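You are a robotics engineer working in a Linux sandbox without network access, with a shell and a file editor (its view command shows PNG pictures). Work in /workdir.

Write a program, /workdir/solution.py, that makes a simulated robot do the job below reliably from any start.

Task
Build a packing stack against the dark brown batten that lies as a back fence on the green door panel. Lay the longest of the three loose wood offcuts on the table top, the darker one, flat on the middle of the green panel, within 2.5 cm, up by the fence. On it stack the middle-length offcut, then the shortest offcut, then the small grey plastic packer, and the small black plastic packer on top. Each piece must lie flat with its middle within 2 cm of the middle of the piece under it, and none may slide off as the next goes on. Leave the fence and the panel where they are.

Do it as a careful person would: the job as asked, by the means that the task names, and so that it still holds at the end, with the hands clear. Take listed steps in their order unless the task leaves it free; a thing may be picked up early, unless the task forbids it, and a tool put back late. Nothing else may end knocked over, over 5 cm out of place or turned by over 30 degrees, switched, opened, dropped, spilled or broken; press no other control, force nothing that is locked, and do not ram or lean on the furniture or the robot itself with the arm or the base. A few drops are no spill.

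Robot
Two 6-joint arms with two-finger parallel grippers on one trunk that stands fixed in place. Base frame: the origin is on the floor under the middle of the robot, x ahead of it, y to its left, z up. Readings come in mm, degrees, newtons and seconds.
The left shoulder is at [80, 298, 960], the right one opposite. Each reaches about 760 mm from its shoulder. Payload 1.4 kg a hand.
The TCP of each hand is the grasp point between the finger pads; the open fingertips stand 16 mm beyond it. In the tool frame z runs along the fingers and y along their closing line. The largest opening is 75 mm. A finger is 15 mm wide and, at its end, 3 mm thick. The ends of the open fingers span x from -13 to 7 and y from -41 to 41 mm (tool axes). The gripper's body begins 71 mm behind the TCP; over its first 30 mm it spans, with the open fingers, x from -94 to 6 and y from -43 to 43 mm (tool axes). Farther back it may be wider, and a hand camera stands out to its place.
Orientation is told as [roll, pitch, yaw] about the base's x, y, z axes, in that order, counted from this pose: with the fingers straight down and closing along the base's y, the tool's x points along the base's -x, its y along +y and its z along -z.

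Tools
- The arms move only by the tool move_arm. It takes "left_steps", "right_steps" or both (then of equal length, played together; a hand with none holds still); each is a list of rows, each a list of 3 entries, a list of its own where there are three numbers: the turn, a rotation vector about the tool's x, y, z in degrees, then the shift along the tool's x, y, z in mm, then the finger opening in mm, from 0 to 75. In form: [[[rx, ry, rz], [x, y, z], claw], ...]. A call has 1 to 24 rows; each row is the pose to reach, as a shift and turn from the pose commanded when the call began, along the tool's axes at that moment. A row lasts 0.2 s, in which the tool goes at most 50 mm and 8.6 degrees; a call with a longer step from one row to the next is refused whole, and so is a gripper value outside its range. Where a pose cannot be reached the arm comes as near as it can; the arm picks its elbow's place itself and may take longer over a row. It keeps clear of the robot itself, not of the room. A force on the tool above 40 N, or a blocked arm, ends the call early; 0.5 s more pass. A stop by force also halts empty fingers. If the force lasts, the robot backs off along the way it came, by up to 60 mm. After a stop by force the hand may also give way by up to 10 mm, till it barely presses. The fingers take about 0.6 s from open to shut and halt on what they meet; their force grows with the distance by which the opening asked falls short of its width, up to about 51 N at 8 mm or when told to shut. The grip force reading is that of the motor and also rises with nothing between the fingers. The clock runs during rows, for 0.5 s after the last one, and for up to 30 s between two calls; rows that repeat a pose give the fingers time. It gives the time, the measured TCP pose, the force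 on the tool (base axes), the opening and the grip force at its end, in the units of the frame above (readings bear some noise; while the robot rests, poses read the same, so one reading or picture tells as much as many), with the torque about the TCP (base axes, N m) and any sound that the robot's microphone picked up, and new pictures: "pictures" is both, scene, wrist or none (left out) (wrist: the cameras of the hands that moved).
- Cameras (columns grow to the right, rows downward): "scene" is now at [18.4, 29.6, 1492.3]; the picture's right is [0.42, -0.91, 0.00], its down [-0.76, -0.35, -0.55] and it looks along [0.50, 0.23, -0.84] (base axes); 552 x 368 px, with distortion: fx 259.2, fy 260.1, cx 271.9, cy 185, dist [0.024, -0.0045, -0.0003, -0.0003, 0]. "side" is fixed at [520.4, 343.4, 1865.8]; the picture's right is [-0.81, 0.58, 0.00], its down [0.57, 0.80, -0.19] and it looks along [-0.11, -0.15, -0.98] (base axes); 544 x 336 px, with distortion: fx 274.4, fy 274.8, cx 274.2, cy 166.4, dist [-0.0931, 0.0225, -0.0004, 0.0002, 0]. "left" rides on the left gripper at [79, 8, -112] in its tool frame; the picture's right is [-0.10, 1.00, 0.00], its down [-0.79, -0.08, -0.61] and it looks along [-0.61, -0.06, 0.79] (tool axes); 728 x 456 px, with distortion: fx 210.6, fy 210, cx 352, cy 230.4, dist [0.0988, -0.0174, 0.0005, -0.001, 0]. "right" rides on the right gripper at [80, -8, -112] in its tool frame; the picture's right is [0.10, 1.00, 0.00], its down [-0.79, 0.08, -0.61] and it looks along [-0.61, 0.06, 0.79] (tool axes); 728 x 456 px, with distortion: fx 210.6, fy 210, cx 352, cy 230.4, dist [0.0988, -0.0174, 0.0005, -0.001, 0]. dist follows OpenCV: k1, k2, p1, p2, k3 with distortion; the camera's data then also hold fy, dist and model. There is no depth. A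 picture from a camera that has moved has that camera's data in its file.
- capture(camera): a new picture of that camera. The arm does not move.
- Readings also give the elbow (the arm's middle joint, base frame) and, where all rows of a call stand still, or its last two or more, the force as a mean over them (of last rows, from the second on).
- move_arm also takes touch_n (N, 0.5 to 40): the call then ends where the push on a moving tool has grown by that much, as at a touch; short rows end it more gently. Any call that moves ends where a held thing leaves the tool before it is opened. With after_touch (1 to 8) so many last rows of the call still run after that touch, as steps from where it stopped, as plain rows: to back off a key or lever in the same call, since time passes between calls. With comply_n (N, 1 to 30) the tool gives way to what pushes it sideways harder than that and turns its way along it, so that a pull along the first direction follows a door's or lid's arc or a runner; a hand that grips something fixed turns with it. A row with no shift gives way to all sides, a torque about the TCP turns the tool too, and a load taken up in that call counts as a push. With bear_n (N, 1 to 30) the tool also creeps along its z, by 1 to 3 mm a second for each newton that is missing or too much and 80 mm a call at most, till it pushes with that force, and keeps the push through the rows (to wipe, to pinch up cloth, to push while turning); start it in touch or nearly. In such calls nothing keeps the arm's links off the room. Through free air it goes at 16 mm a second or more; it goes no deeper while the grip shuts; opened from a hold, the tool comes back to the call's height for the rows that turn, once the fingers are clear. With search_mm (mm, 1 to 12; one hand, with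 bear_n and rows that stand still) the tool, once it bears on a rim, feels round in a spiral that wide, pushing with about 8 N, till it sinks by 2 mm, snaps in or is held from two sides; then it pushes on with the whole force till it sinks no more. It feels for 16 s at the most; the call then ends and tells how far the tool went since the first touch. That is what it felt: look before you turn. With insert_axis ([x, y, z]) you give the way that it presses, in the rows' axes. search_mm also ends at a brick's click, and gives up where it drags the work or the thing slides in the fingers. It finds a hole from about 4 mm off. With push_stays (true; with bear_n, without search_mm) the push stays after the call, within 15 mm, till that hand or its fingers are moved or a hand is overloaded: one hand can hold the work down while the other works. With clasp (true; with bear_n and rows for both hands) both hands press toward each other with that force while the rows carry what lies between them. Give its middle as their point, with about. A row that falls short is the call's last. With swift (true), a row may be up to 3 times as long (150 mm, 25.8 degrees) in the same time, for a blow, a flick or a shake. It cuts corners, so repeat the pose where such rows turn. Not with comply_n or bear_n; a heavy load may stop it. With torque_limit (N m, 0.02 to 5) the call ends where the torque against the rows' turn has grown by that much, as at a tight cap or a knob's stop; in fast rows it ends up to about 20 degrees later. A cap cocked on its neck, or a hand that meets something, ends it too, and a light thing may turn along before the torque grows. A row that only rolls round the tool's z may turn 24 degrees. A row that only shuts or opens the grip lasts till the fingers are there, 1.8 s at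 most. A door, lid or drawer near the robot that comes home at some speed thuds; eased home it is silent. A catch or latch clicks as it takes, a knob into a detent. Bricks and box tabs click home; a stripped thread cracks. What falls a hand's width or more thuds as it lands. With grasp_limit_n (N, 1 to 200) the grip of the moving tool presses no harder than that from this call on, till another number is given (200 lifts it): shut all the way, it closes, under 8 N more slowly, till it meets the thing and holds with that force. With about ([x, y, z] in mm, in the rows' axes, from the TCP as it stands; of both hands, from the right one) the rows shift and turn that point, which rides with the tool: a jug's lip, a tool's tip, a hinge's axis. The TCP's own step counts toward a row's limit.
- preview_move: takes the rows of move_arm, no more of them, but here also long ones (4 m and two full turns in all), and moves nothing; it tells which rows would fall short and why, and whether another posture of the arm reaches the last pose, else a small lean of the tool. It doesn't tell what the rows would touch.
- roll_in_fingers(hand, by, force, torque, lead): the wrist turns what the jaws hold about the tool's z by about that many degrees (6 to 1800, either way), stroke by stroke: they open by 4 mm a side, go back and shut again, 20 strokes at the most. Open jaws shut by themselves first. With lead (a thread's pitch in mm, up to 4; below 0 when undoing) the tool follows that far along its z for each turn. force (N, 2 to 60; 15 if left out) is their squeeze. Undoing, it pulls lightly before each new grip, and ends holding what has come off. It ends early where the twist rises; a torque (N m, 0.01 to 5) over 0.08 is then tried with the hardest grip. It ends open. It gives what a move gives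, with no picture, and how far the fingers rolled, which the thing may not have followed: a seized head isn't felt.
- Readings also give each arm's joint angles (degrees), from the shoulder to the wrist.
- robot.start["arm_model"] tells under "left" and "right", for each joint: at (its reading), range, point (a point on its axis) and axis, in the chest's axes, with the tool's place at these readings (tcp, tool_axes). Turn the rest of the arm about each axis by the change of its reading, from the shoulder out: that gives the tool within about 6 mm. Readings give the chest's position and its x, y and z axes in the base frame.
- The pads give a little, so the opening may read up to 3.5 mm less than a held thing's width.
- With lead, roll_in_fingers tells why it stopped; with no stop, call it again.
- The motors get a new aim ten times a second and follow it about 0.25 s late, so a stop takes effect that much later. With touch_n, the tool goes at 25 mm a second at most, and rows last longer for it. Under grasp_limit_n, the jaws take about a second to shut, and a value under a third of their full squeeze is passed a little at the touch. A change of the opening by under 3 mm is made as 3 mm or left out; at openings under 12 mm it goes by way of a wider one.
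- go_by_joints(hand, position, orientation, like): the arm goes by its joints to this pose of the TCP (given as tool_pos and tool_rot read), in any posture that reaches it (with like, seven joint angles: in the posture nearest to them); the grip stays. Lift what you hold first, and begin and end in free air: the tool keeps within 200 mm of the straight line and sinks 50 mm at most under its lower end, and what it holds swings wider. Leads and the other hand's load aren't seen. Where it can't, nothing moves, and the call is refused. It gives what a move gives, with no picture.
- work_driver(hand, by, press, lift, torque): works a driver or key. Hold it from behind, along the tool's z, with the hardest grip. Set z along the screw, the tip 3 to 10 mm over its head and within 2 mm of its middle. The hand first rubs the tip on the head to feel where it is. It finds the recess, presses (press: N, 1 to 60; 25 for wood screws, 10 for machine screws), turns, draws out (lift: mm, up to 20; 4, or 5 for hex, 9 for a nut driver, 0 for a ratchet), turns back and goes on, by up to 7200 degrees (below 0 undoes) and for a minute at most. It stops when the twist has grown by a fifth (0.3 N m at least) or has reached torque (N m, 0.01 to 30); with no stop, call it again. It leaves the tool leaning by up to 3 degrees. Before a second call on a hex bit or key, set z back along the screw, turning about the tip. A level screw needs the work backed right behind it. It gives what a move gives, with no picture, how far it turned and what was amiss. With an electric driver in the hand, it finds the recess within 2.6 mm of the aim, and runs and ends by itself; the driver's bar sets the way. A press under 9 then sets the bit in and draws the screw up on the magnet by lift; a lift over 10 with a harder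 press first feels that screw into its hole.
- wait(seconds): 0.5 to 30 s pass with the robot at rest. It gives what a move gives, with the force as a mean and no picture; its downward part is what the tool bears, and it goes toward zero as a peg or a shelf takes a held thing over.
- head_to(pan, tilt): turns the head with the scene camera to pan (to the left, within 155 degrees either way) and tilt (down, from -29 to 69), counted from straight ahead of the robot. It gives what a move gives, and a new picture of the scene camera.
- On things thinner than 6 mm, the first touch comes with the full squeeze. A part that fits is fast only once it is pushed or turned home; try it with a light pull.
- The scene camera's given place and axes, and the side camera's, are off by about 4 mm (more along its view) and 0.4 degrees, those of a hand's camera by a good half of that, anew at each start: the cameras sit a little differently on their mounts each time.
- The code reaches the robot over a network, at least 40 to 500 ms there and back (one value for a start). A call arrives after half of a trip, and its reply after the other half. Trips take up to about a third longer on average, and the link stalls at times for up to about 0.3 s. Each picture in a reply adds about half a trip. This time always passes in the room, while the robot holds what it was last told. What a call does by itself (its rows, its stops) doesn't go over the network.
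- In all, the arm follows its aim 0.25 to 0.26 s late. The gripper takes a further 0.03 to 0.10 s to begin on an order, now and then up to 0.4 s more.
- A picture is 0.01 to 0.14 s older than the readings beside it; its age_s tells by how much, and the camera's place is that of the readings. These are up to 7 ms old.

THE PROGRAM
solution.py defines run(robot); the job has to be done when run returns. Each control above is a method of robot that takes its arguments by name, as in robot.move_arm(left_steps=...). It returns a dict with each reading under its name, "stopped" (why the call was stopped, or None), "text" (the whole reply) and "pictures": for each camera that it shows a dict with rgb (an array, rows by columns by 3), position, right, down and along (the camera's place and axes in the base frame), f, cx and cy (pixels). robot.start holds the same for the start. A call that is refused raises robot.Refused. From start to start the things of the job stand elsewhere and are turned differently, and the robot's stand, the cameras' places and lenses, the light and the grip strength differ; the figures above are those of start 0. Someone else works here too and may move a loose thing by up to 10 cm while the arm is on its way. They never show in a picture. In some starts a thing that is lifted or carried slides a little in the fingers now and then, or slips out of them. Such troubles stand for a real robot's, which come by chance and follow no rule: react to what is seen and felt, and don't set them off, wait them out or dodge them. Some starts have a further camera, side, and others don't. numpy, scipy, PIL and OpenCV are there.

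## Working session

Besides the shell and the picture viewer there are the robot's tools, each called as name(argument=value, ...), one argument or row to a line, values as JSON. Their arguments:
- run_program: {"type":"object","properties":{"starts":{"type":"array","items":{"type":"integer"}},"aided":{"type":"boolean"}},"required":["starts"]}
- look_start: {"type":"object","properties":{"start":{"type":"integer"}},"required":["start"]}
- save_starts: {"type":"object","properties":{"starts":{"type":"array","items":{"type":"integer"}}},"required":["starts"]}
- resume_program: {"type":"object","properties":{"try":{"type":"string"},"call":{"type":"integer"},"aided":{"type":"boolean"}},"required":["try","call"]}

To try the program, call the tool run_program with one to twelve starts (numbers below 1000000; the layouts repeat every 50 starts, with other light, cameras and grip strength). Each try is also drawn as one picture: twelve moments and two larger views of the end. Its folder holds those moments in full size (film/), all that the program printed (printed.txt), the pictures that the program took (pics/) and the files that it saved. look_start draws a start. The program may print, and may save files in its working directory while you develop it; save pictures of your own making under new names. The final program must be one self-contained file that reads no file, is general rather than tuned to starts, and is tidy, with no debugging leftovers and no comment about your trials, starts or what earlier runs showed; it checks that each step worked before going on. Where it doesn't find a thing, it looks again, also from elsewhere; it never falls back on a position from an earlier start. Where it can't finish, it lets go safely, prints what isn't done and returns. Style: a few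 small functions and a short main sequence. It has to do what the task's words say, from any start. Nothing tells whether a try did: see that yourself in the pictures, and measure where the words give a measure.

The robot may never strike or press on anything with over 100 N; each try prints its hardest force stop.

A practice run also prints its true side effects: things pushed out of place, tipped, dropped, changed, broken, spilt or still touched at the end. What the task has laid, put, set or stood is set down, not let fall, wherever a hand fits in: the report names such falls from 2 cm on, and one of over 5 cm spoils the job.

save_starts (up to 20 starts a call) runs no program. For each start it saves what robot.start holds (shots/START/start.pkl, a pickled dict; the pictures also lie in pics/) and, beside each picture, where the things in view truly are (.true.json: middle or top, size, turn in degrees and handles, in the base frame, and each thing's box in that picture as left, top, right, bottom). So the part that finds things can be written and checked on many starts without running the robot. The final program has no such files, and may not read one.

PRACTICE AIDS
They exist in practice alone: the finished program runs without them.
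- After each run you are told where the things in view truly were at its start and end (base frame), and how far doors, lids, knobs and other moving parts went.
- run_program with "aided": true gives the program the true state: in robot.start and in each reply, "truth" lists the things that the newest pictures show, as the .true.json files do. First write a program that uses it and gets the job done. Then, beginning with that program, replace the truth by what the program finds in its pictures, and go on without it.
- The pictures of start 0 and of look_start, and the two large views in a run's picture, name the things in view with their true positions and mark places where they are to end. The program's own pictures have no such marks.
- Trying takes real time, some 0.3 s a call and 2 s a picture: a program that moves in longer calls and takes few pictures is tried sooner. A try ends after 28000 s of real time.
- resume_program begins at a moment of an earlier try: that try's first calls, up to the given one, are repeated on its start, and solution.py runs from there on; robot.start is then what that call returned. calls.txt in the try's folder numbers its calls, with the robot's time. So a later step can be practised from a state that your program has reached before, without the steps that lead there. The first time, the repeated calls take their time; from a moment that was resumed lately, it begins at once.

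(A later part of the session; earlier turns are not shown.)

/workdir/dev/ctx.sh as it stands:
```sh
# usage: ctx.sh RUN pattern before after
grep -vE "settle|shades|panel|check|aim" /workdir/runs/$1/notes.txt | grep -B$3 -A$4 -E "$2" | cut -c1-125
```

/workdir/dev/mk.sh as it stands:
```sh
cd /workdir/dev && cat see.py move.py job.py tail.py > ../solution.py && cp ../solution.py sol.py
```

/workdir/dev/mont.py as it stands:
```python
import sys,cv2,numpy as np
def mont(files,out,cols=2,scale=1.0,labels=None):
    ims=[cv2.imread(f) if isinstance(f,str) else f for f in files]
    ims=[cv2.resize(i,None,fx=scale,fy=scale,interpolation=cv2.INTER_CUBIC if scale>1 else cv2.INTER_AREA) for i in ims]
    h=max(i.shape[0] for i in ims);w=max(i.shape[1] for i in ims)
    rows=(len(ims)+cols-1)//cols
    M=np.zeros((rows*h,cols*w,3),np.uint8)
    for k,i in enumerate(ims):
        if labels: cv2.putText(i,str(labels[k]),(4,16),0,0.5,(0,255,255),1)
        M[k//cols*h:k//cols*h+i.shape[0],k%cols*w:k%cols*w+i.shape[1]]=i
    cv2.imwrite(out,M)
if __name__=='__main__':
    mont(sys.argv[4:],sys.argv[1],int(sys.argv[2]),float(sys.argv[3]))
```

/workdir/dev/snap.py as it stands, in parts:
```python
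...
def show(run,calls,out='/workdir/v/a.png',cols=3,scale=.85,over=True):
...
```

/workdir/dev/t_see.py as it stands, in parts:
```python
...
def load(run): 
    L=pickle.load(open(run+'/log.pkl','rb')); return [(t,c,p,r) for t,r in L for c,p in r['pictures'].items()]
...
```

run_program(
  starts=[51,52,54,55,57,59,61,64,66,73],
  aided=true,
)

```text
start 51: the program ran to its end; ended at 807 s after 337 calls; force stops 0; side effects: none; picture: runs/018_start51/film.png
truly, at the start (base frame, mm): oak offcut middle [290.0, 153.0, 809.0], turned -90.0 degrees; small door middle [440.0, -118.0, 808.0], turned -90.0 degrees; plywood offcut middle [486.0, 233.0, 809.0], turned -90.0 degrees; pine offcut middle [345.0, -357.0, 809.0], turned -90.0 degrees; packer middle [573.0, -410.0, 805.0], turned -90.0 degrees; packer middle [587.0, -245.0, 805.0], turned -90.0 degrees; old batten middle [501.0, -118.0, 833.0], turned -90.0 degrees; sanding block middle [350.0, -578.0, 815.0], turned -160.0 degrees; pot of worktop oil middle [650.0, -50.0, 833.0], turned -90.0 degrees
truly, at the end (base frame, mm): oak offcut middle [445.0, -116.0, 825.0], turned -90.0 degrees; small door middle [440.0, -118.0, 808.0], turned -90.0 degrees; plywood offcut middle [443.0, -116.0, 844.0], turned -90.0 degrees; pine offcut middle [445.0, -118.0, 863.0], turned -90.0 degrees; packer middle [445.0, -119.0, 878.0], turned -91.0 degrees; packer middle [446.0, -118.0, 888.0], turned -91.0 degrees; second old screw head middle [501.0, -218.0, 851.0], turned to 0.0 degrees (shut 0.0, open 360.0)
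truly, parts that move: first old screw head turns from 0 (shut) to 360 (open) degrees: -0 at the start, -0 to -0 on the way, 0 at the end; second old screw head turns from 0 (shut) to 360 (open) degrees: -0 at the start, -0 to -0 on the way, 0 at the end
test drop, slipped
test drop, slipped
test drop, slipped
The stack is built.

start 52: the program ran to its end; ended at 906 s after 323 calls; force stops 0; side effects: none; picture: runs/018_start52/film.png
truly, at the start (base frame, mm): oak offcut middle [465.0, 282.0, 809.0], turned -90.0 degrees; small door middle [375.0, -93.0, 808.0], turned 2.0 degrees; plywood offcut middle [531.0, 255.0, 809.0], turned -90.0 degrees; pine offcut middle [308.0, -324.0, 809.0], turned -90.0 degrees; packer middle [405.0, -380.0, 805.0], turned -90.0 degrees; packer middle [663.0, -319.0, 805.0], turned -90.0 degrees; first old screw head middle [273.0, -36.0, 851.0], turned to -0.0 degrees (shut 0.0, open 360.0); old batten middle [373.0, -32.0, 833.0], turned 2.0 degrees; second old screw head middle [473.0, -29.0, 851.0], turned to -0.0 degrees (shut 0.0, open 360.0); sanding block middle [350.0, -562.0, 815.0], turned -160.0 degrees; pot of worktop oil middle [650.0, -50.0, 833.0], turned -90.0 degrees
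truly, at the end (base frame, mm): oak offcut middle [376.0, -91.0, 825.0], turned -178.0 degrees; small door middle [375.0, -93.0, 808.0], turned 2.0 degrees; plywood offcut middle [375.0, -90.0, 844.0], turned -178.0 degrees; pine offcut middle [376.0, -91.0, 863.0], turned -178.0 degrees; packer middle [378.0, -92.0, 878.0], turned -179.0 degrees; packer middle [379.0, -92.0, 888.0], turned -179.0 degrees
truly, parts that move: first old screw head turns from 0 (shut) to 360 (open) degrees: -0 at the start, -0 to -0 on the way, 0 at the end; second old screw head turns from 0 (shut) to 360 (open) degrees: -0 at the start, -0 to -0 on the way, 0 at the end
test drop, slipped
test drop, slipped
test drop, slipped
The stack is built.

start 54: the program ran to its end; ended at 1612 s after 855 calls; force stops 0; side effects: none; picture: runs/018_start54/film.png
truly, at the start (base frame, mm): oak offcut middle [399.0, 320.0, 809.0], turned -90.0 degrees; small door middle [408.0, 15.0, 808.0], turned -74.0 degrees; plywood offcut middle [583.0, 350.0, 809.0], turned -90.0 degrees; pine offcut middle [333.0, -258.0, 809.0], turned -90.0 degrees; packer middle [446.0, -371.0, 805.0], turned -90.0 degrees; packer middle [702.0, -271.0, 805.0], turned -90.0 degrees; first old screw head middle [438.0, 128.0, 851.0], turned to -0.0 degrees (shut 0.0, open 360.0); old batten middle [467.0, 32.0, 833.0], turned -74.0 degrees; sanding block middle [400.0, -477.0, 815.0], turned -160.0 degrees; pot of worktop oil middle [700.0, -50.0, 833.0], turned -90.0 degrees
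truly, at the end (base frame, mm): oak offcut middle [414.0, 16.0, 825.0], turned 106.0 degrees; small door middle [408.0, 15.0, 808.0], turned -74.0 degrees; plywood offcut middle [414.0, 17.0, 844.0], turned -73.0 degrees; pine offcut middle [411.0, 17.0, 863.0], turned -74.0 degrees; packer middle [416.0, 16.0, 878.0], turned -74.0 degrees; packer middle [416.0, 15.0, 888.0], turned -75.0 degrees; first old screw head middle [438.0, 128.0, 851.0], turned to -0.0 degrees (shut 0.0, open 360.0)
truly, parts that move: first old screw head turns from 0 (shut) to 360 (open) degrees: -0 at the start, -0 to -0 on the way, -0 at the end; second old screw head turns from 0 (shut) to 360 (open) degrees: -0 at the start, -0.1 to -0 on the way, -0.1 at the end
test drop, slipped
test drop, slipped
the right arm stopped: stopped in row 5 (right hand): the held thing left the tool; the commanded pose is now the measured one
the middle offcut does not get over its place
the middle offcut does not get down to its place
the middle offcut does not get down to its place
no room to lay the middle offcut down
the left arm stopped: stopped in row 5 (left hand): the held thing left the tool; the commanded pose is now the measured one
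test drop, slipped
The stack is built.

start 55: the program ran to its end; ended at 1072 s after 391 calls; force stops 0; side effects: packer was dropped, not set down; picture: runs/018_start55/film.png
truly, at the start (base frame, mm): oak offcut middle [365.0, 178.0, 809.0], turned -90.0 degrees; small door middle [406.0, -99.0, 808.0], turned -161.0 degrees; plywood offcut middle [567.0, 214.0, 809.0], turned -90.0 degrees; pine offcut middle [436.0, -382.0, 809.0], turned -90.0 degrees; packer middle [543.0, -347.0, 805.0], turned -90.0 degrees; packer middle [646.0, -260.0, 805.0], turned -90.0 degrees; second old screw head middle [331.0, -189.0, 851.0], turned to 0.0 degrees (shut 0.0, open 360.0); old batten middle [426.0, -157.0, 833.0], turned -161.0 degrees; sanding block middle [400.0, -539.0, 815.0], turned -160.0 degrees
truly, at the end (base frame, mm): oak offcut middle [406.0, -102.0, 825.0], turned 19.0 degrees; small door middle [406.0, -99.0, 808.0], turned -161.0 degrees; plywood offcut middle [403.0, -99.0, 844.0], turned 20.0 degrees; pine offcut middle [402.0, -99.0, 863.0], turned -159.0 degrees; packer middle [402.0, -99.0, 878.0], turned -156.0 degrees; packer middle [405.0, -142.0, 844.0], turned 19.0 degrees; old batten middle [399.0, -183.0, 833.0], turned -161.0 degrees
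truly, parts that move: second old screw head turns from 0 (shut) to 360 (open) degrees: 0 at the start, 0 to 0 on the way, -0 at the end; first old screw head turns from 0 (shut) to 360 (open) degrees: 0 at the start, 0 to 0 on the way, -0 at the end
test drop, slipped
the long offcut is not where it should be
the left arm stopped: stopped in row 5 (left hand): the held thing left the tool; the commanded pose is now the measured one
the right arm stopped: stopped in row 5 (right hand): the held thing left the tool; the commanded pose is now the measured one
test drop, slipped
test drop, slipped
the black packer is not where it should be
no way to reach the black packer on edge
no way to reach the black packer on edge
no way to reach the black packer on edge
no way to reach the black packer on edge
no way to reach the black packer on edge
no way to reach the black packer on edge
no way to reach the black packer on edge
Not done: the black packer and what goes on it.

start 57: the program ran to its end; ended at 826 s after 323 calls; force stops 0; side effects: offcut tipped; offcut tipped; picture: runs/018_start57/film.png
truly, at the start (base frame, mm): oak offcut middle [375.0, 252.0, 809.0], turned -90.0 degrees; small door middle [439.0, -76.0, 808.0], turned 60.0 degrees; plywood offcut middle [561.0, 214.0, 809.0], turned -90.0 degrees; pine offcut middle [344.0, -406.0, 809.0], turned -90.0 degrees; packer middle [404.0, -346.0, 805.0], turned -90.0 degrees; packer middle [612.0, -472.0, 805.0], turned -90.0 degrees; first old screw head middle [336.0, -132.0, 851.0], turned to 0.0 degrees (shut 0.0, open 360.0); old batten middle [386.0, -46.0, 833.0], turned 60.0 degrees; sanding block middle [400.0, -542.0, 815.0], turned -160.0 degrees; second old screw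 head middle [436.0, 41.0, 851.0], turned to 0.0 degrees (shut 0.0, open 360.0)
truly, at the end (base frame, mm): oak offcut middle [436.0, -74.0, 825.0], turned -122.0 degrees; small door middle [439.0, -76.0, 808.0], turned 60.0 degrees; plywood offcut middle [435.0, -74.0, 844.0], turned 59.0 degrees; pine offcut middle [438.0, -74.0, 863.0], turned 56.0 degrees; packer middle [439.0, -74.0, 878.0], turned -124.0 degrees; packer middle [440.0, -74.0, 888.0], turned 56.0 degrees
truly, parts that move: first old screw head turns from 0 (shut) to 360 (open) degrees: 0 at the start, 0 to 0 on the way, -0 at the end; second old screw head turns from 0 (shut) to 360 (open) degrees: 0 at the start, 0 to 0 on the way, -0 at the end; sandwich press plate turns from 0 (shut) to 100 (open) degrees: -0 at the start, -0 to -0 on the way, -0 at the end
test drop, slipped
test drop, slipped
test drop, slipped
The stack is built.

start 59: the program ran to its end; ended at 923 s after 332 calls; force stops 0; side effects: offcut tipped; offcut tipped; packer on the floor; old batten was pushed out of place; picture: runs/018_start59/film.png
truly, at the start (base frame, mm): oak offcut middle [395.0, 402.0, 809.0], turned -90.0 degrees; small door middle [447.0, 46.0, 808.0], turned -106.0 degrees; plywood offcut middle [520.0, 418.0, 809.0], turned -90.0 degrees; pine offcut middle [405.0, -230.0, 809.0], turned -90.0 degrees; packer middle [537.0, -353.0, 805.0], turned -90.0 degrees; packer middle [554.0, -178.0, 805.0], turned -90.0 degrees; old batten middle [506.0, 29.0, 833.0], turned -106.0 degrees; sanding block middle [400.0, -422.0, 815.0], turned -160.0 degrees
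truly, at the end (base frame, mm): oak offcut middle [421.0, 53.0, 825.0], turned 89.0 degrees; small door middle [447.0, 46.0, 808.0], turned -106.0 degrees; plywood offcut middle [348.0, 60.0, 828.0], turned -98.0 degrees; pine offcut middle [312.0, 68.0, 809.0], turned -89.0 degrees; packer middle [119.0, 436.0, 18.0], turned -80.0 degrees; packer middle [398.0, 234.0, 805.0], turned 170.0 degrees; first old screw head middle [507.0, 191.0, 854.0], turned to -0.1 degrees (shut 0.0, open 360.0); sanding block middle [400.0, -422.0, 815.0], turned -160.0 degrees
truly, parts that move: first old screw head turns from 0 (shut) to 360 (open) degrees: 0 at the start, -0.1 to 0 on the way, -0.1 at the end; second old screw head turns from 0 (shut) to 360 (open) degrees: 0 at the start, 0 to 0 on the way, -0 at the end
the middle offcut is not where it should be
test drop, slipped
test drop, slipped
test drop, slipped
the black packer is not where it should be
no way to reach the grey packer on edge
no way to reach the grey packer on edge
no way to reach the grey packer on edge
no way to reach the grey packer on edge
no way to reach the grey packer on edge
no way to reach the grey packer on edge
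no way to reach the grey packer on edge
no way to reach the grey packer on edge
no way to reach the grey packer on edge
Not done: the long offcut and what goes on it.

start 61: the program ran to its end; ended at 1018 s after 491 calls; force stops 0; side effects: offcut doesn't lie flat; picture: runs/018_start61/film.png
truly, at the start (base frame, mm): oak offcut middle [274.0, 290.0, 809.0], turned -90.0 degrees; small door middle [424.0, -1.0, 808.0], turned -89.0 degrees; plywood offcut middle [429.0, 390.0, 809.0], turned -90.0 degrees; pine offcut middle [361.0, -276.0, 809.0], turned -90.0 degrees; packer middle [471.0, -295.0, 805.0], turned -90.0 degrees; packer middle [652.0, -181.0, 805.0], turned -90.0 degrees; first old screw head middle [483.0, 100.0, 851.0], turned to 0.0 degrees (shut 0.0, open 360.0); second old screw head middle [487.0, -100.0, 851.0], turned to 0.0 degrees (shut 0.0, open 360.0); old batten middle [485.0, 0.0, 833.0], turned -89.0 degrees; pot of worktop oil middle [650.0, -50.0, 833.0], turned -90.0 degrees; sanding block middle [350.0, -475.0, 815.0], turned -160.0 degrees; paint pot middle [680.0, 170.0, 833.0], turned -90.0 degrees
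truly, at the end (base frame, mm): oak offcut middle [427.0, -2.0, 825.0], turned -89.0 degrees; small door middle [424.0, -1.0, 808.0], turned -89.0 degrees; plywood offcut middle [425.0, -3.0, 844.0], turned 91.0 degrees; pine offcut middle [318.0, -24.0, 818.0], turned 90.0 degrees; packer middle [420.0, -6.0, 859.0], turned -88.0 degrees; packer middle [427.0, -3.0, 869.0], turned -96.0 degrees
truly, parts that move: first old screw head turns from 0 (shut) to 360 (open) degrees: 0 at the start, 0 to 0 on the way, -0 at the end; second old screw head turns from 0 (shut) to 360 (open) degrees: 0 at the start, 0 to 0 on the way, -0 at the end
test drop, slipped
the right arm stopped: stopped in row 1 (right hand): the held thing left the tool; the commanded pose is now the measured one
test drop, slipped
no room to lay the grey packer down
the left arm stopped: stopped in row 10 (left hand): the held thing left the tool; the commanded pose is now the measured one
the fingers missed the black packer
no way to reach the black packer on edge
no way to reach the black packer on edge
no way to reach the black packer on edge
no way to reach the black packer on edge
no way to reach the black packer on edge
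no way to reach the black packer on edge
Not done: the black packer and what goes on it.

start 64: the program ran to its end; ended at 739 s after 297 calls; force stops 0; side effects: none; picture: runs/018_start64/film.png
truly, at the start (base frame, mm): oak offcut middle [286.0, 215.0, 809.0], turned -90.0 degrees; small door middle [362.0, -105.0, 808.0], turned -17.0 degrees; plywood offcut middle [382.0, 284.0, 809.0], turned -90.0 degrees; pine offcut middle [324.0, -355.0, 809.0], turned -90.0 degrees; packer middle [444.0, -396.0, 805.0], turned -90.0 degrees; packer middle [605.0, -241.0, 805.0], turned -90.0 degrees; first old screw head middle [284.0, -18.0, 851.0], turned to -0.0 degrees (shut 0.0, open 360.0); old batten middle [380.0, -47.0, 833.0], turned -17.0 degrees; sanding block middle [307.0, -510.0, 815.0], turned -160.0 degrees; pot of worktop oil middle [650.0, -50.0, 833.0], turned -90.0 degrees
truly, at the end (base frame, mm): oak offcut middle [363.0, -104.0, 825.0], turned -17.0 degrees; small door middle [362.0, -105.0, 808.0], turned -17.0 degrees; plywood offcut middle [361.0, -103.0, 844.0], turned 164.0 degrees; pine offcut middle [360.0, -103.0, 863.0], turned 164.0 degrees; packer middle [360.0, -103.0, 878.0], turned 163.0 degrees; packer middle [362.0, -105.0, 888.0], turned -17.0 degrees
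truly, parts that move: first old screw head turns from 0 (shut) to 360 (open) degrees: -0 at the start, -0 to -0 on the way, -0 at the end; second old screw head turns from 0 (shut) to 360 (open) degrees: -0 at the start, -0 to -0 on the way, -0 at the end
test drop, slipped
test drop, slipped
test drop, slipped
The stack is built.

start 66: the program ran to its end; ended at 1068 s after 434 calls; force stops 0; side effects: packer was dropped, not set down; picture: runs/018_start66/film.png
truly, at the start (base frame, mm): oak offcut middle [408.0, 434.0, 809.0], turned -90.0 degrees; small door middle [489.0, 81.0, 808.0], turned -171.0 degrees; plywood offcut middle [626.0, 375.0, 809.0], turned -90.0 degrees; pine offcut middle [371.0, -210.0, 809.0], turned -90.0 degrees; packer middle [587.0, -304.0, 805.0], turned -90.0 degrees; packer middle [663.0, -287.0, 805.0], turned -90.0 degrees; second old screw head middle [400.0, 5.0, 851.0], turned to 0.0 degrees (shut 0.0, open 360.0); old batten middle [499.0, 21.0, 833.0], turned -171.0 degrees; sanding block middle [450.0, -401.0, 815.0], turned -160.0 degrees
truly, at the end (base frame, mm): oak offcut middle [490.0, 79.0, 825.0], turned -171.0 degrees; small door middle [489.0, 81.0, 808.0], turned -171.0 degrees; plywood offcut middle [489.0, 77.0, 844.0], turned -172.0 degrees; pine offcut middle [489.0, 79.0, 863.0], turned 9.0 degrees; packer middle [501.0, 80.0, 878.0], turned -173.0 degrees; packer middle [499.0, 48.0, 834.0], turned -169.0 degrees
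truly, parts that move: second old screw head turns from 0 (shut) to 360 (open) degrees: 0 at the start, 0 to 0 on the way, 0 at the end; first old screw head turns from 0 (shut) to 360 (open) degrees: 0 at the start, 0 to 0 on the way, 0 at the end
the long offcut is not where it should be
test drop, slipped
test drop, slipped
test drop, slipped
the fingers missed the black packer
no way to reach the black packer on edge
no way to reach the black packer on edge
no way to reach the black packer on edge
no way to reach the black packer on edge
no way to reach the black packer on edge
no way to reach the black packer on edge
no way to reach the black packer on edge
no way to reach the black packer on edge
Not done: the long offcut and what goes on it.

start 73: the program ran to its end; ended at 710 s after 303 calls; force stops 0; side effects: none; picture: runs/018_start73/film.png
truly, at the start (base frame, mm): oak offcut middle [345.0, 168.0, 809.0], turned -90.0 degrees; small door middle [441.0, -127.0, 808.0], turned -40.0 degrees; plywood offcut middle [560.0, 172.0, 809.0], turned -90.0 degrees; pine offcut middle [298.0, -374.0, 809.0], turned -90.0 degrees; packer middle [548.0, -359.0, 805.0], turned -90.0 degrees; packer middle [506.0, -476.0, 805.0], turned -90.0 degrees; first old screw head middle [404.0, -16.0, 851.0], turned to -0.0 degrees (shut 0.0, open 360.0); old batten middle [480.0, -80.0, 833.0], turned -40.0 degrees; sanding block middle [400.0, -574.0, 815.0], turned -160.0 degrees
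truly, at the end (base frame, mm): oak offcut middle [443.0, -125.0, 825.0], turned -39.0 degrees; small door middle [441.0, -127.0, 808.0], turned -40.0 degrees; plywood offcut middle [449.0, -131.0, 844.0], turned -39.0 degrees; pine offcut middle [450.0, -128.0, 863.0], turned 143.0 degrees; packer middle [448.0, -130.0, 878.0], turned 141.0 degrees; packer middle [447.0, -131.0, 888.0], turned -40.0 degrees
truly, parts that move: first old screw head turns from 0 (shut) to 360 (open) degrees: -0 at the start, -0 to -0 on the way, -0 at the end; second old screw head turns from 0 (shut) to 360 (open) degrees: -0 at the start, -0 to -0 on the way, -0 at the end
the right arm stopped: stopped in row 14 (right hand): the held thing left the tool; the commanded pose is now the measured one
test drop, slipped
test drop, slipped
The stack is built.
```

```bash
cd /workdir/dev; export OMP_NUM_THREADS=1 OPENBLAS_NUM_THREADS=1; sh mk.sh; python snap.py 018_start61 | tail -22; sh ctx.sh 018_start61 "LAID short" 22 22 | grep -v "look "
```

```text
241  pac[532,-211,832,-92,0]
252  pac[420,-3,878,-92,0] pac[468,-23,858,-82,176]
280  pin[415,-5,894,89,0] pac[413,-3,908,-94,0]
283  pin[411,-2,913,89,1] pac[409,0,928,-94,1]
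285  pin[418,-9,899,92,0] pac[416,-7,914,-91,0]
292  pin[423,-11,882,92,1] pac[420,-9,897,-91,1]
304  oak[427,-2,825,-89,0] pin[423,-7,863,92,0] pac[420,-5,878,-90,0] pac[469,-23,856,-84,180]
323  oak[426,-2,825,-89,0] ply[425,-3,844,91,0] pin[415,-5,888,90,1] pac[413,-3,903,-92,1]
325  pin[261,-12,821,83,1] pac[259,-10,836,-99,1]
334  pin[266,-17,810,83,1] pac[264,-15,824,-99,1]
340  pin[266,-17,809,83,0] pac[264,-15,824,-99,0]
359  pin[258,-12,833,81,1] pac[257,-10,847,-100,1]
363  pin[318,-24,818,90,26] pac[258,-20,805,-75,0]
392  pac[256,-20,834,-75,0]
394  pac[415,-4,920,-89,3]
398  pac[422,-6,889,-89,4]
409  pac[420,-6,859,-88,0]
426  pac[491,-1,856,-85,180]
444  pac[489,0,887,-84,180]
446  pac[428,3,919,-88,175]
449  pac[426,-1,904,-88,174]
461  pac[427,-3,869,-96,180]
[156 365] find_all short offcut [ 361.9 -275.5  809.5] 91.98 0.00 1.90 other form 0.96
[156 365] moves short offcut [(3.9, 'left', False), (0.2, 'right', False)]
[159 402] spot short offcut [0.2 0.5 0. ] 91.63 [1.69, -0.17, 0.33]
[161 405] spot short offcut [0. 0. 0.] 91.65 [1.38, -0.18, -0.19]
[165 411] spot short offcut [-0.1 -0.   0. ] 91.60 [0.73, -0.18, -0.19, -0.19]
[167 414] grasp at [-0.4 -0.  -0.7] 0.26
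[169 417] width 41.40
[171 418] load -4.15 2.45 0.40 0.65
[171 418] destination [429.1   0.4 863.5] -89.00
[174 428] load 2.42 -3.87 0.57 0.47
[178 432] load 1.99 -3.45 0.56 0.57
[180 436] release at [-0.5  0.1  0.6] 0.07 False
[184 440] spot short offcut [-1.2 -2.3  0. ] -88.72 [1.72]
[184 440] LAID short offcut [427.4  -1.8 863.5] True
[184 440] moves grey packer [(inf, 'left', False), (0.1, 'right', False)]
[186 445] spot grey packer [ 0.1 -0.   0. ] 90.14 [1.3, -0.14, -0.11]
[188 449] spot grey packer [0. 0. 0.] 90.13 [1.38, -0.14, -0.14]
[191 453] spot grey packer [0. 0. 0.] 90.08 [1.27, -0.11, -0.11]
[192 456] grasp at [ 0.2 -0.2 -0.5] 0.26
[194 458] width 35.10
[196 460] load 1.98 1.41 1.13 1.10
[196 460] destination [427.4  -1.8 878. ] 91.28
[199 467] load 1.86 1.14 1.38 1.39
[202 471] load 1.82 1.23 1.43 1.44
[205 474] release at [ 0.   0.3 -0.1] 0.18 False
[209 480] spot grey packer [-1.5  1.5  0. ] 91.55 [1.24]
[209 480] LAID grey packer [425.9   0.  878. ] True
[209 480] moves black packer [(inf, 'left', False), (inf, 'right', False), (inf, 'left', True), (6.0, 'right', True)]
```

```bash
cd /workdir/dev; export OMP_NUM_THREADS=1 OPENBLAS_NUM_THREADS=1; python snap.py 018_start57; grep -E "TROUBLE|moves|find_all|LAID" /workdir/runs/018_start57/notes.txt | cut -c1-140 | tail -22
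```

```text
9  oak[375,252,809,-90,0] sma[439,-76,808,60,0] ply[561,214,809,-90,0] pin[344,-406,809,-90,0] pac[404,-346,805,-90,0] pac[612,-472,805,-90,0] old[386,-46,833,60,0]
15  san[400,-542,815,-160,0]
34  oak[373,252,838,-90,0]
46  oak[522,-14,825,-121,180]
71  oak[519,-16,847,-120,179]
73  oak[433,-72,889,-120,174]
78  oak[437,-74,845,-120,174]
87  oak[438,-76,825,-120,180]
103  ply[557,214,832,-90,1]
111  ply[563,215,809,-96,0]
147  ply[562,215,833,-96,1]
151  ply[433,-72,895,60,10]
157  ply[437,-78,867,60,9]
164  ply[436,-76,844,60,0]
181  pin[342,-405,837,-90,0]
218  oak[436,-74,825,-122,180] ply[435,-75,844,59,0] pin[504,-191,834,63,177]
220  pin[439,-72,898,56,172]
223  pin[438,-73,883,56,171]
233  ply[435,-74,844,59,0] pin[438,-74,863,56,180]
248  pac[404,-346,834,-90,0]
250  pac[446,-75,921,-124,0]
254  pac[440,-74,898,-123,0]
260  pac[439,-74,878,-123,0]
262  san[916,-700,1000,-90,90] san[746,-900,834,-90,0]
276  pac[518,-472,805,-86,0]
293  pac[516,-471,831,-87,1]
297  pac[453,-67,921,57,1]
300  pac[440,-72,907,57,0]
308  pac[439,-74,878,-124,0] pac[440,-74,888,56,0]
[17 51] find_all long offcut [375.4 253.7 809.5] 89.41 0.00 1.48 other form 0.00
[17 51] find_all middle offcut [561.6 213.6 809.5] 90.01 0.00 1.19 other form 0.00
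[17 51] moves long offcut [(1.6, 'left', False), (3.9, 'right', False)]
[38 120] TROUBLE test drop, slipped
[54 170] find_all long offcut [520.2 -14.1 825.5] 58.81 0.00 0.99 other form 0.64
[54 170] moves long offcut [(11.3, 'left', False), (2.0, 'right', False)]
[87 251] LAID long offcut [435.5 -77.3 825.5] True
[87 251] moves middle offcut [(1.5, 'left', False), (inf, 'right', False)]
[108 297] TROUBLE test drop, slipped
[127 349] find_all middle offcut [564.  214.7 809.5] 83.06 0.00 1.17 other form 0.81
[127 349] moves middle offcut [(2.3, 'left', False), (inf, 'right', False)]
[164 444] LAID middle offcut [432.9 -75.9 844.5] True
[164 444] moves short offcut [(inf, 'left', False), (0.1, 'right', False)]
[186 496] TROUBLE test drop, slipped
[201 544] find_all short offcut [ 505.2 -190.9  809.5] 65.07 0.00 1.91 other form 0.92
[201 544] moves short offcut [(inf, 'left', False), (4.6, 'right', False)]
[233 626] LAID short offcut [435.4 -74.9 863.5] True
[233 626] moves grey packer [(inf, 'left', False), (0.1, 'right', False)]
[260 675] LAID grey packer [436.1 -74.5 878. ] True
[260 675] moves black packer [(inf, 'left', False), (13.9, 'right', False), (inf, 'left', True), (5.4, 'right', True)]
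[276 708] moves black packer [(inf, 'left', False), (0.4, 'right', False)]
[308 773] LAID black packer [437.  -74.3 888. ] True
```

```bash
cd /workdir/dev; export OMP_NUM_THREADS=1 OPENBLAS_NUM_THREADS=1; awk -F'[[ ]' '$2>=245 && $2<=310' /workdir/runs/018_start61/notes.txt | grep -vE "settle|look |aim" | cut -c1-130
python - <<'EOF'
import glob,re,collections,numpy as np
W=collections.defaultdict(list)
for f in glob.glob('/workdir/runs/01[4-8]_*/notes.txt'):
    name=None
    for l in open(f):
        if '] moves' in l: name=l.split()[4]
        if '] width' in l: W[name].append(float(l.split()[-1]))
for k,v in W.items(): print(k,len(v),np.sort(v)[:8],np.sort(v)[-8:])
EOF
```

```text
[245 550] TROUBLE test drop, slipped
[260 592] find_all black packer [470.8 -19.1 857.5] 97.93 5.60 1.58 other form 1.07
[260 592] check grey packer [423.5   0.8 878. ] 1.70
[260 592] check block [ 352.2 -474.3  815. ] 1.04
[260 592] panel [426.9   2.8 808. ] -89.14 bench [ 234.  -613.4] [884.  636.6]
[260 592] moves grey packer [(8.3, 'left', False), (8.3, 'right', False)]
[263 628] spot grey packer [ 0.1 -0.1  0. ] 87.96 [1.79]
[268 635] spot grey packer [ 0.1 -0.   0. ] 87.99 [1.8]
[273 643] spot grey packer [0. 0. 0.] 87.93 [1.74]
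[276 647] grasp at [-0.4  0.9  0.2] 0.34
[278 650] width 41.10
[280 651] load 3.61 -1.30 0.83 1.02
[280 651] destination [476.9 576.1 805. ] -18.49
[280 651] TROUBLE no room to lay the grey packer down
[283 655] load 3.61 -1.30 1.10 1.10
[283 655] destination [427.4  -1.8 878. ] 91.28
[285 658] load 3.56 -1.38 0.80 0.96
[292 666] load 3.61 -1.30 0.93 0.93
[300 676] release at [-1.7  1.8 -1.3] 0.55 False
[304 680] spot grey packer [-2. -2.  0.] 89.36 [1.76]
[304 680] LAID grey packer [423.7  -1.9 878. ] True
[304 680] moves grey packer [(8.6, 'left', False), (9.0, 'right', False)]
[306 683] spot grey packer [0.1 0.2 0. ] 89.48 [1.8]
offcut 213 [18.4 18.4 40.7 40.9 41.  41.  41.  41. ] [41.8 41.8 41.8 41.8 41.8 42.1 42.6 43.3]
packer 115 [ 0.   0.  34.6 34.6 34.7 34.7 34.8 34.8] [35.4 35.4 35.5 35.5 41.1 41.1 41.1 41.1]
```

```bash
cd /workdir/dev; export OMP_NUM_THREADS=1 OPENBLAS_NUM_THREADS=1; python snap.py 018_start59 | tail -14; awk -F'[[ ]' '$2>=225' /workdir/runs/018_start59/notes.txt | grep -vE "settle|look |aim" | cut -c1-130 | head -50
```

```text
163  pin[451,46,881,-106,1]
173  pin[449,46,863,-106,0]
187  pac[534,-353,832,-90,0]
195  pac[495,-33,857,-98,1]
231  pac[493,-34,890,-97,2] old[513,27,833,-104,0]
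233  pac[448,42,910,-105,2]
238  pac[450,45,899,-106,1]
248  pac[448,45,878,-106,0]
263  pac[551,-178,832,-90,0]
275  pac[495,-28,856,-103,0] old[514,27,833,-104,0]
299  pac[489,-29,881,-104,7] old[506,23,852,-105,7]
301  oak[435,53,825,84,0] ply[428,56,844,-92,0] pin[414,61,863,-94,0] pac[413,61,878,-97,0] pac[472,149,874,-112,20] old[470,87,873,-108,20]
306  oak[429,55,825,87,0] ply[415,56,845,-89,1] pin[398,62,863,-92,1] pac[396,61,878,-96,1] pac[398,234,805,170,180] old[463,94,865,-107,17]
316  oak[421,53,825,89,0] ply[348,60,828,-98,176] pin[312,68,809,-89,180] pac[119,436,18,-80,90] old[478,94,844,-105,15]
[227 653] grasp at [ 0.   0.1 -0.2] 0.11
[229 656] width 35.40
[231 658] load 2.00 -0.85 1.02 1.04
[231 658] destination [456.8  47.7 878. ] 74.07
[233 662] load 2.31 0.28 1.10 1.11
[238 669] load 2.29 0.42 1.10 1.13
[244 679] release at [ 0.2  0.4 -1.3] 0.22 False
[248 685] spot grey packer [-1.2 -1.7  0. ] 74.60 [1.39]
[248 685] LAID grey packer [455.9  46.4 878. ] True
[248 685] moves black packer [(inf, 'left', False), (0.7, 'right', False)]
[250 691] spot black packer [-0.  -0.5  0. ] 90.41 [1.61, -0.17]
[253 697] spot black packer [0. 0. 0.] 90.31 [1.64, -0.15]
[258 706] spot black packer [-0.  -0.1  0. ] 90.29 [1.34, -0.13]
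[259 710] grasp at [-0.   0.4 -0.5] 0.17
[261 713] width 35.00
[263 715] load 2.91 1.59 1.03 1.03
[263 715] destination [455.9  46.4 888. ] 74.60
[267 727] TROUBLE test drop, slipped
[283 783] find_all black packer [503.1 -26.  856. ] 77.04 0.00 1.73 other form 1.54
[283 783] check grey packer [455.9  47.7 878. ] 1.71
[283 783] check black packer [503.1 -25.9 856. ] 1.73
[283 783] check block [ 407.8 -423.9  815. ] 0.97
[283 783] panel [453.5  48.1 808. ] -105.70 bench [ 289.5 -568.3] [939.5 681.7]
[283 783] moves black packer [(2.7, 'left', False), (1.3, 'right', False)]
[286 820] spot black packer [ 0.1 -0.8  0. ] 76.68 [0.99]
[289 826] spot black packer [-0.  0.  0.] 76.73 [1.03]
[293 832] spot black packer [-0.1 -0.1  0. ] 76.78 [1.11]
[295 837] grasp at [ 0.3 -0.2 -1.1] 0.08
[297 840] width 41.10
[299 842] load 7.98 -4.11 0.80 0.81
[299 842] destination [455.9  47.7 888. ] 74.56
[301 847] load 0.85 5.20 0.77 0.86
[306 854] load 9.04 4.09 0.24 0.26
[312 865] release at [ 0.1  0.8 -0.9] 0.08 False
[316 870] spot black packer [3.  4.7 0. ] 77.61 [0.19]
[316 870] TROUBLE the black packer is not where it should be
[332 923] find_all black packer [404.6 237.  805. ] -10.04 0.00 1.54 other form 1.05
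[332 923] check grey packer [459.7  37.7 878. ] 0.24
[332 923] find_all grey packer on edge [823.  398.7 818. ] 172.26 0.00 1.05 other form 0.97
[332 923] check short offcut [447.9  44.4 863.5] 0.11
[332 923] find_all short offcut [318.7  69.5 809.5] 90.79 0.00 0.91 other form 0.61
[332 923] check middle offcut [460.2  35.3 844.5] 0.35
[332 923] find_all middle offcut [354.9  61.8 827. ] 82.06 4.80 1.63 other form 0.98
[332 923] check long offcut [458.2  50.6 825.5] 0.52
[332 923] find_all long offcut [428.2  55.6 825.5] 89.16 0.00 1.32 other form 0.82
[332 923] check block [ 406.7 -424.3  815. ] 1.15
[332 923] check black packer [404.7 236.7 805. ] 1.52
[332 923] panel [453.6  48.2 808. ] -105.79 bench [ 289.5 -568.3] [939.5 681.7]
[332 923] moves grey packer on edge [(inf, 'left', True), (inf, 'right', True)]
[332 923] TROUBLE no way to reach the grey packer on edge
```

```bash
cd /workdir/dev; export OMP_NUM_THREADS=1 OPENBLAS_NUM_THREADS=1; python snap.py 018_start66 | tail -6; grep -vE "settle|look |aim|shades" /workdir/runs/018_start66/notes.txt | grep -B12 -A14 "fingers missed" | cut -c1-130; echo; grep -E "TROUBLE|moves|find_all|LAID|destination|release at" /workdir/runs/018_start54/notes.txt | cut -c1-140 | sed -n 14,62p
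```

```text
331  pac[521,-281,831,-91,0]
343  pin[489,79,863,9,0] pac[499,48,834,-169,90]
400  pac[493,68,907,-174,0]
402  pac[500,79,911,-173,2]
407  pac[500,79,898,-173,3]
419  pac[501,80,878,-173,0]
[331 769] destination [492.5  70.6 888. ] 8.09
[336 783] TROUBLE test drop, slipped
[351 832] find_all black packer [483.8  61.7 888. ] 9.10 0.00 1.21 other form 0.69
[351 832] check black packer [483.8  61.7 888. ] 1.21
[351 832] check block [ 453.2 -412.6  815. ] 1.06
[351 832] panel [492.  73. 808.] -170.67 bench [ 335.3 -582.1] [985.3 667.9]
[351 832] moves black packer [(1.4, 'left', False), (2.3, 'right', False)]
[354 869] spot black packer [ 0.3 -0.3  0. ] 9.57 [1.06]
[356 874] spot black packer [ 0.  -0.4  0. ] 10.29 [1.05]
[359 879] spot black packer [ 1.1 -3.6  0. ] 8.03 [0.95]
[360 882] grasp at [-0.3 -0.5  0.4] 0.27
[362 884] width 0.00
[362 884] TROUBLE the fingers missed the black packer
[381 934] find_all black packer [485.   56.6 888. ] 6.67 0.00 1.19 other form 1.10
[381 934] check black packer [485.   56.7 888. ] 1.19
[381 934] check block [ 451.4 -412.2  815. ] 1.23
[381 934] panel [492.   73.5 808. ] -170.68 bench [ 335.3 -582.1] [985.3 667.9]
[381 934] moves black packer [(1.1, 'left', False), (2.7, 'right', False)]
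[384 970] spot black packer [0.1 0.3 0. ] 7.48 [1.1]
[386 975] spot black packer [0. 0. 0.] 7.56 [1.08]
[392 983] spot black packer [-0.5 -0.   0. ] 7.92 [0.97]
[396 990] grasp at [-1.6  1.3 -4.7] 0.64
[398 992] width 35.10
[400 993] load 2.21 5.85 1.25 0.99
[400 993] destination [492.5  70.6 888. ] 8.09
[402 997] load -1.32 0.20 1.20 1.20
[407 1003] load -1.41 0.23 1.30 1.30

[84 210] find_all middle offcut [604.1 355.6 809.5] 93.66 0.00 1.20 other form 0.73
[84 210] moves middle offcut [(8.4, 'left', False), (inf, 'right', False), (5.6, 'left', True), (inf, 'right', True)]
[98 264] moves middle offcut [(0.5, 'left', False), (inf, 'right', False)]
[112 287] destination [423.6  16.2 844.5] -73.29
[125 308] release at [-0.8  0.4  5.2] 0.18 True
[129 313] LAID middle offcut [423.5  15.3 844.5] True
[129 313] moves short offcut [(2.7, 'left', False), (0.1, 'right', False)]
[143 340] destination [423.5  15.3 863.5] 106.51
[147 349] TROUBLE test drop, slipped
[162 393] find_all short offcut [ 467.9 -123.7  838.7] 92.31 22.50 2.05 other form 1.17
[162 393] moves middle offcut [(9.3, 'left', False), (9.2, 'right', False)]
[179 448] TROUBLE the right arm stopped: stopped in row 5 (right hand): the held thing left the tool; the commanded pose is now the measured
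[198 496] find_all middle offcut [421.8  17.8 865. ] 106.14 14.01 0.96 other form 0.82
[198 496] moves middle offcut [(0.7, 'left', False), (0.8, 'right', False)]
[214 548] destination [423.6  16.2 844.5] 106.71
[222 561] TROUBLE the middle offcut does not get over its place
[225 564] destination [423.6  16.2 844.5] 106.71
[242 584] release at [-1.2  1.4  7. ] 0.27 True
[246 588] LAID middle offcut [424.1  16.8 844.5] True
[246 588] moves middle offcut [(11.9, 'left', False), (11.4, 'right', False)]
[264 618] destination [ 341.6 -224.9  809.5] -77.56
[276 640] release at [ 0.4 -0.2  3.9] 0.17 True
[280 644] LAID middle offcut [ 340.6 -224.4  809.5] False
[280 644] moves middle offcut [(3.2, 'left', False), (0.5, 'right', False)]
[294 671] destination [423.6  16.2 844.5] -73.29
[308 692] release at [ 0.  -0.7  1. ] 0.13 False
[312 696] LAID middle offcut [424.6  16.  844.5] True
[312 696] moves middle offcut [(11.7, 'left', False), (12.1, 'right', False)]
[337 734] destination [400.3 225.6 809.5] 11.42
[350 754] release at [-2.3  1.2 18.3] 0.36 True
[350 754] TROUBLE the middle offcut does not get down to its place
[353 758] destination [423.6  16.2 844.5] -73.29
[369 782] release at [-3.9  2.5 -1. ] 0.93 False
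[373 787] LAID middle offcut [420.1  19.5 844.5] True
[373 787] moves middle offcut [(10.2, 'left', False), (10.5, 'right', False)]
[388 805] destination [380.1 234.4 809.5] 8.52
[397 820] release at [ 0.9  3.6 20.3] 0.71 True
[397 820] TROUBLE the middle offcut does not get down to its place
[400 824] destination [423.6  16.2 844.5] -73.29
[417 848] release at [-1.7  1.8  0.2] 0.37 False
[421 852] LAID middle offcut [422.1  15.7 844.5] True
[421 852] moves middle offcut [(11.7, 'left', False), (10.6, 'right', False)]
[439 882] destination [ 411.2 -231.3  809.5] 153.03
[453 904] release at [-0.7 -0.2 -1.9] 0.30 False
[457 909] LAID middle offcut [ 409.9 -232.3  809.5] False
[457 909] moves middle offcut [(4.0, 'left', False), (0.6, 'right', False)]
[471 930] destination [423.6  16.2 844.5] -73.29
[488 954] release at [-0.5  0.4 -0.1] 0.15 False
[492 959] LAID middle offcut [425.2  16.6 844.5] True
```

```bash
cd /workdir/dev; export OMP_NUM_THREADS=1 OPENBLAS_NUM_THREADS=1; python snap.py 018_start54 | awk '$1>140 && $1<400' | cut -c1-110 | grep -vE "^[0-9]+  ply\[[^ ]*$"; python -c "
import snap; snap.show('018_start54',[340,344,347],cols=3)"
```

```text
143  pin[331,-258,838,-90,0]
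154  ply[412,14,844,107,0] pin[456,-123,838,-87,24]
182  ply[413,16,844,107,0] pin[457,-127,837,-86,23]
214  ply[408,17,869,108,1] pin[461,-140,828,-84,15]
225  oak[412,16,825,106,0] ply[402,18,891,106,1]
294  ply[328,-223,837,-78,0] pin[461,-141,828,-84,15]
337  oak[411,18,851,106,1] ply[411,18,870,-74,1] pin[464,-150,821,-81,10]
340  oak[387,223,830,-169,1] ply[387,223,849,10,1]
349  oak[391,226,810,-169,0] ply[391,226,829,11,1]
353  oak[385,226,889,-169,1] ply[385,226,908,11,1]
356  oak[412,16,889,106,3] ply[411,15,908,-74,3]
363  oak[414,15,843,106,3] ply[413,15,862,-74,3]
373  oak[411,19,825,106,0] ply[410,19,844,-74,0] pin[464,-151,821,-81,9]
388  oak[403,21,849,106,1] ply[403,21,868,-74,1]
391  oak[356,132,826,122,0] ply[368,230,844,8,1]
397  oak[358,136,832,122,15] ply[374,237,829,8,6]
```

View /workdir/v/a.png

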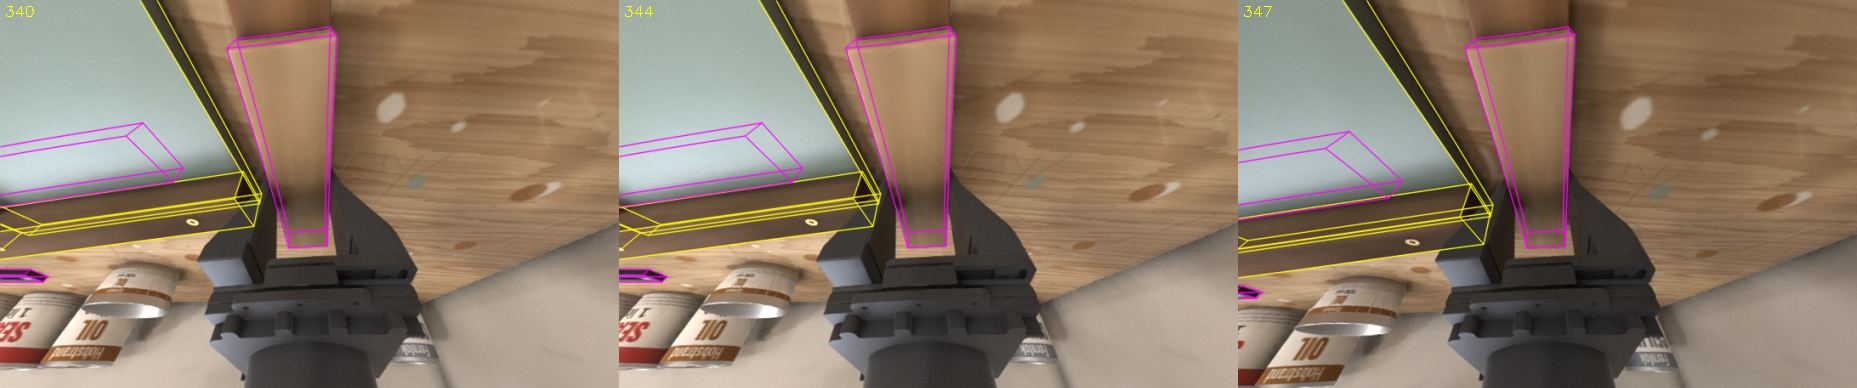

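```bash
cd /workdir/dev; export OMP_NUM_THREADS=1 OPENBLAS_NUM_THREADS=1; cat > t_tmp.py <<'EOF'
import pickle,re,numpy as np
for run in ('018_start61','018_start59','018_start54'):
    _,L=pickle.load(open(f'/workdir/runs/{run}/log.pkl','rb'))
    out=[]
    for l in open(f'/workdir/runs/{run}/notes.txt'):
        if 'grasp at' in l:
            c=int(l[1:].split()[0]); side='left' if 'left_steps' in L[c][1] else 'right'
            z=[L[k][2][side+'_tool_pos'][2] for k in (c-1,c,c+1)]
            out.append('%d:%.0f %+.1f %+.1f'%(c,z[0],z[1]-z[0],z[2]-z[0]))
    print(run,' | '.join(out))
EOF
python t_tmp.py
```

```text
018_start61 27:820 -0.2 -0.1 | 58:822 -0.2 -0.3 | 94:819 +0.1 +0.0 | 133:818 -0.1 -0.1 | 167:819 +0.0 +0.0 | 192:816 +0.3 +0.3 | 237:816 +0.4 +0.4 | 276:894 -6.0 -6.3 | 319:895 -1.7 -5.6 | 355:827 -0.6 -1.6 | 388:824 -0.6 -0.5 | 440:875 -1.7 +0.1 | 471:905 -1.1 -1.1Traceback (most recent call last):
  File "/workdir/dev/t_tmp.py", line 8, in <module>
    z=[L[k][2][side+'_tool_pos'][2] for k in (c-1,c,c+1)]
       ~~~~~~~^^^^^^^^^^^^^^^^^^
KeyError: 'left_tool_pos'
```

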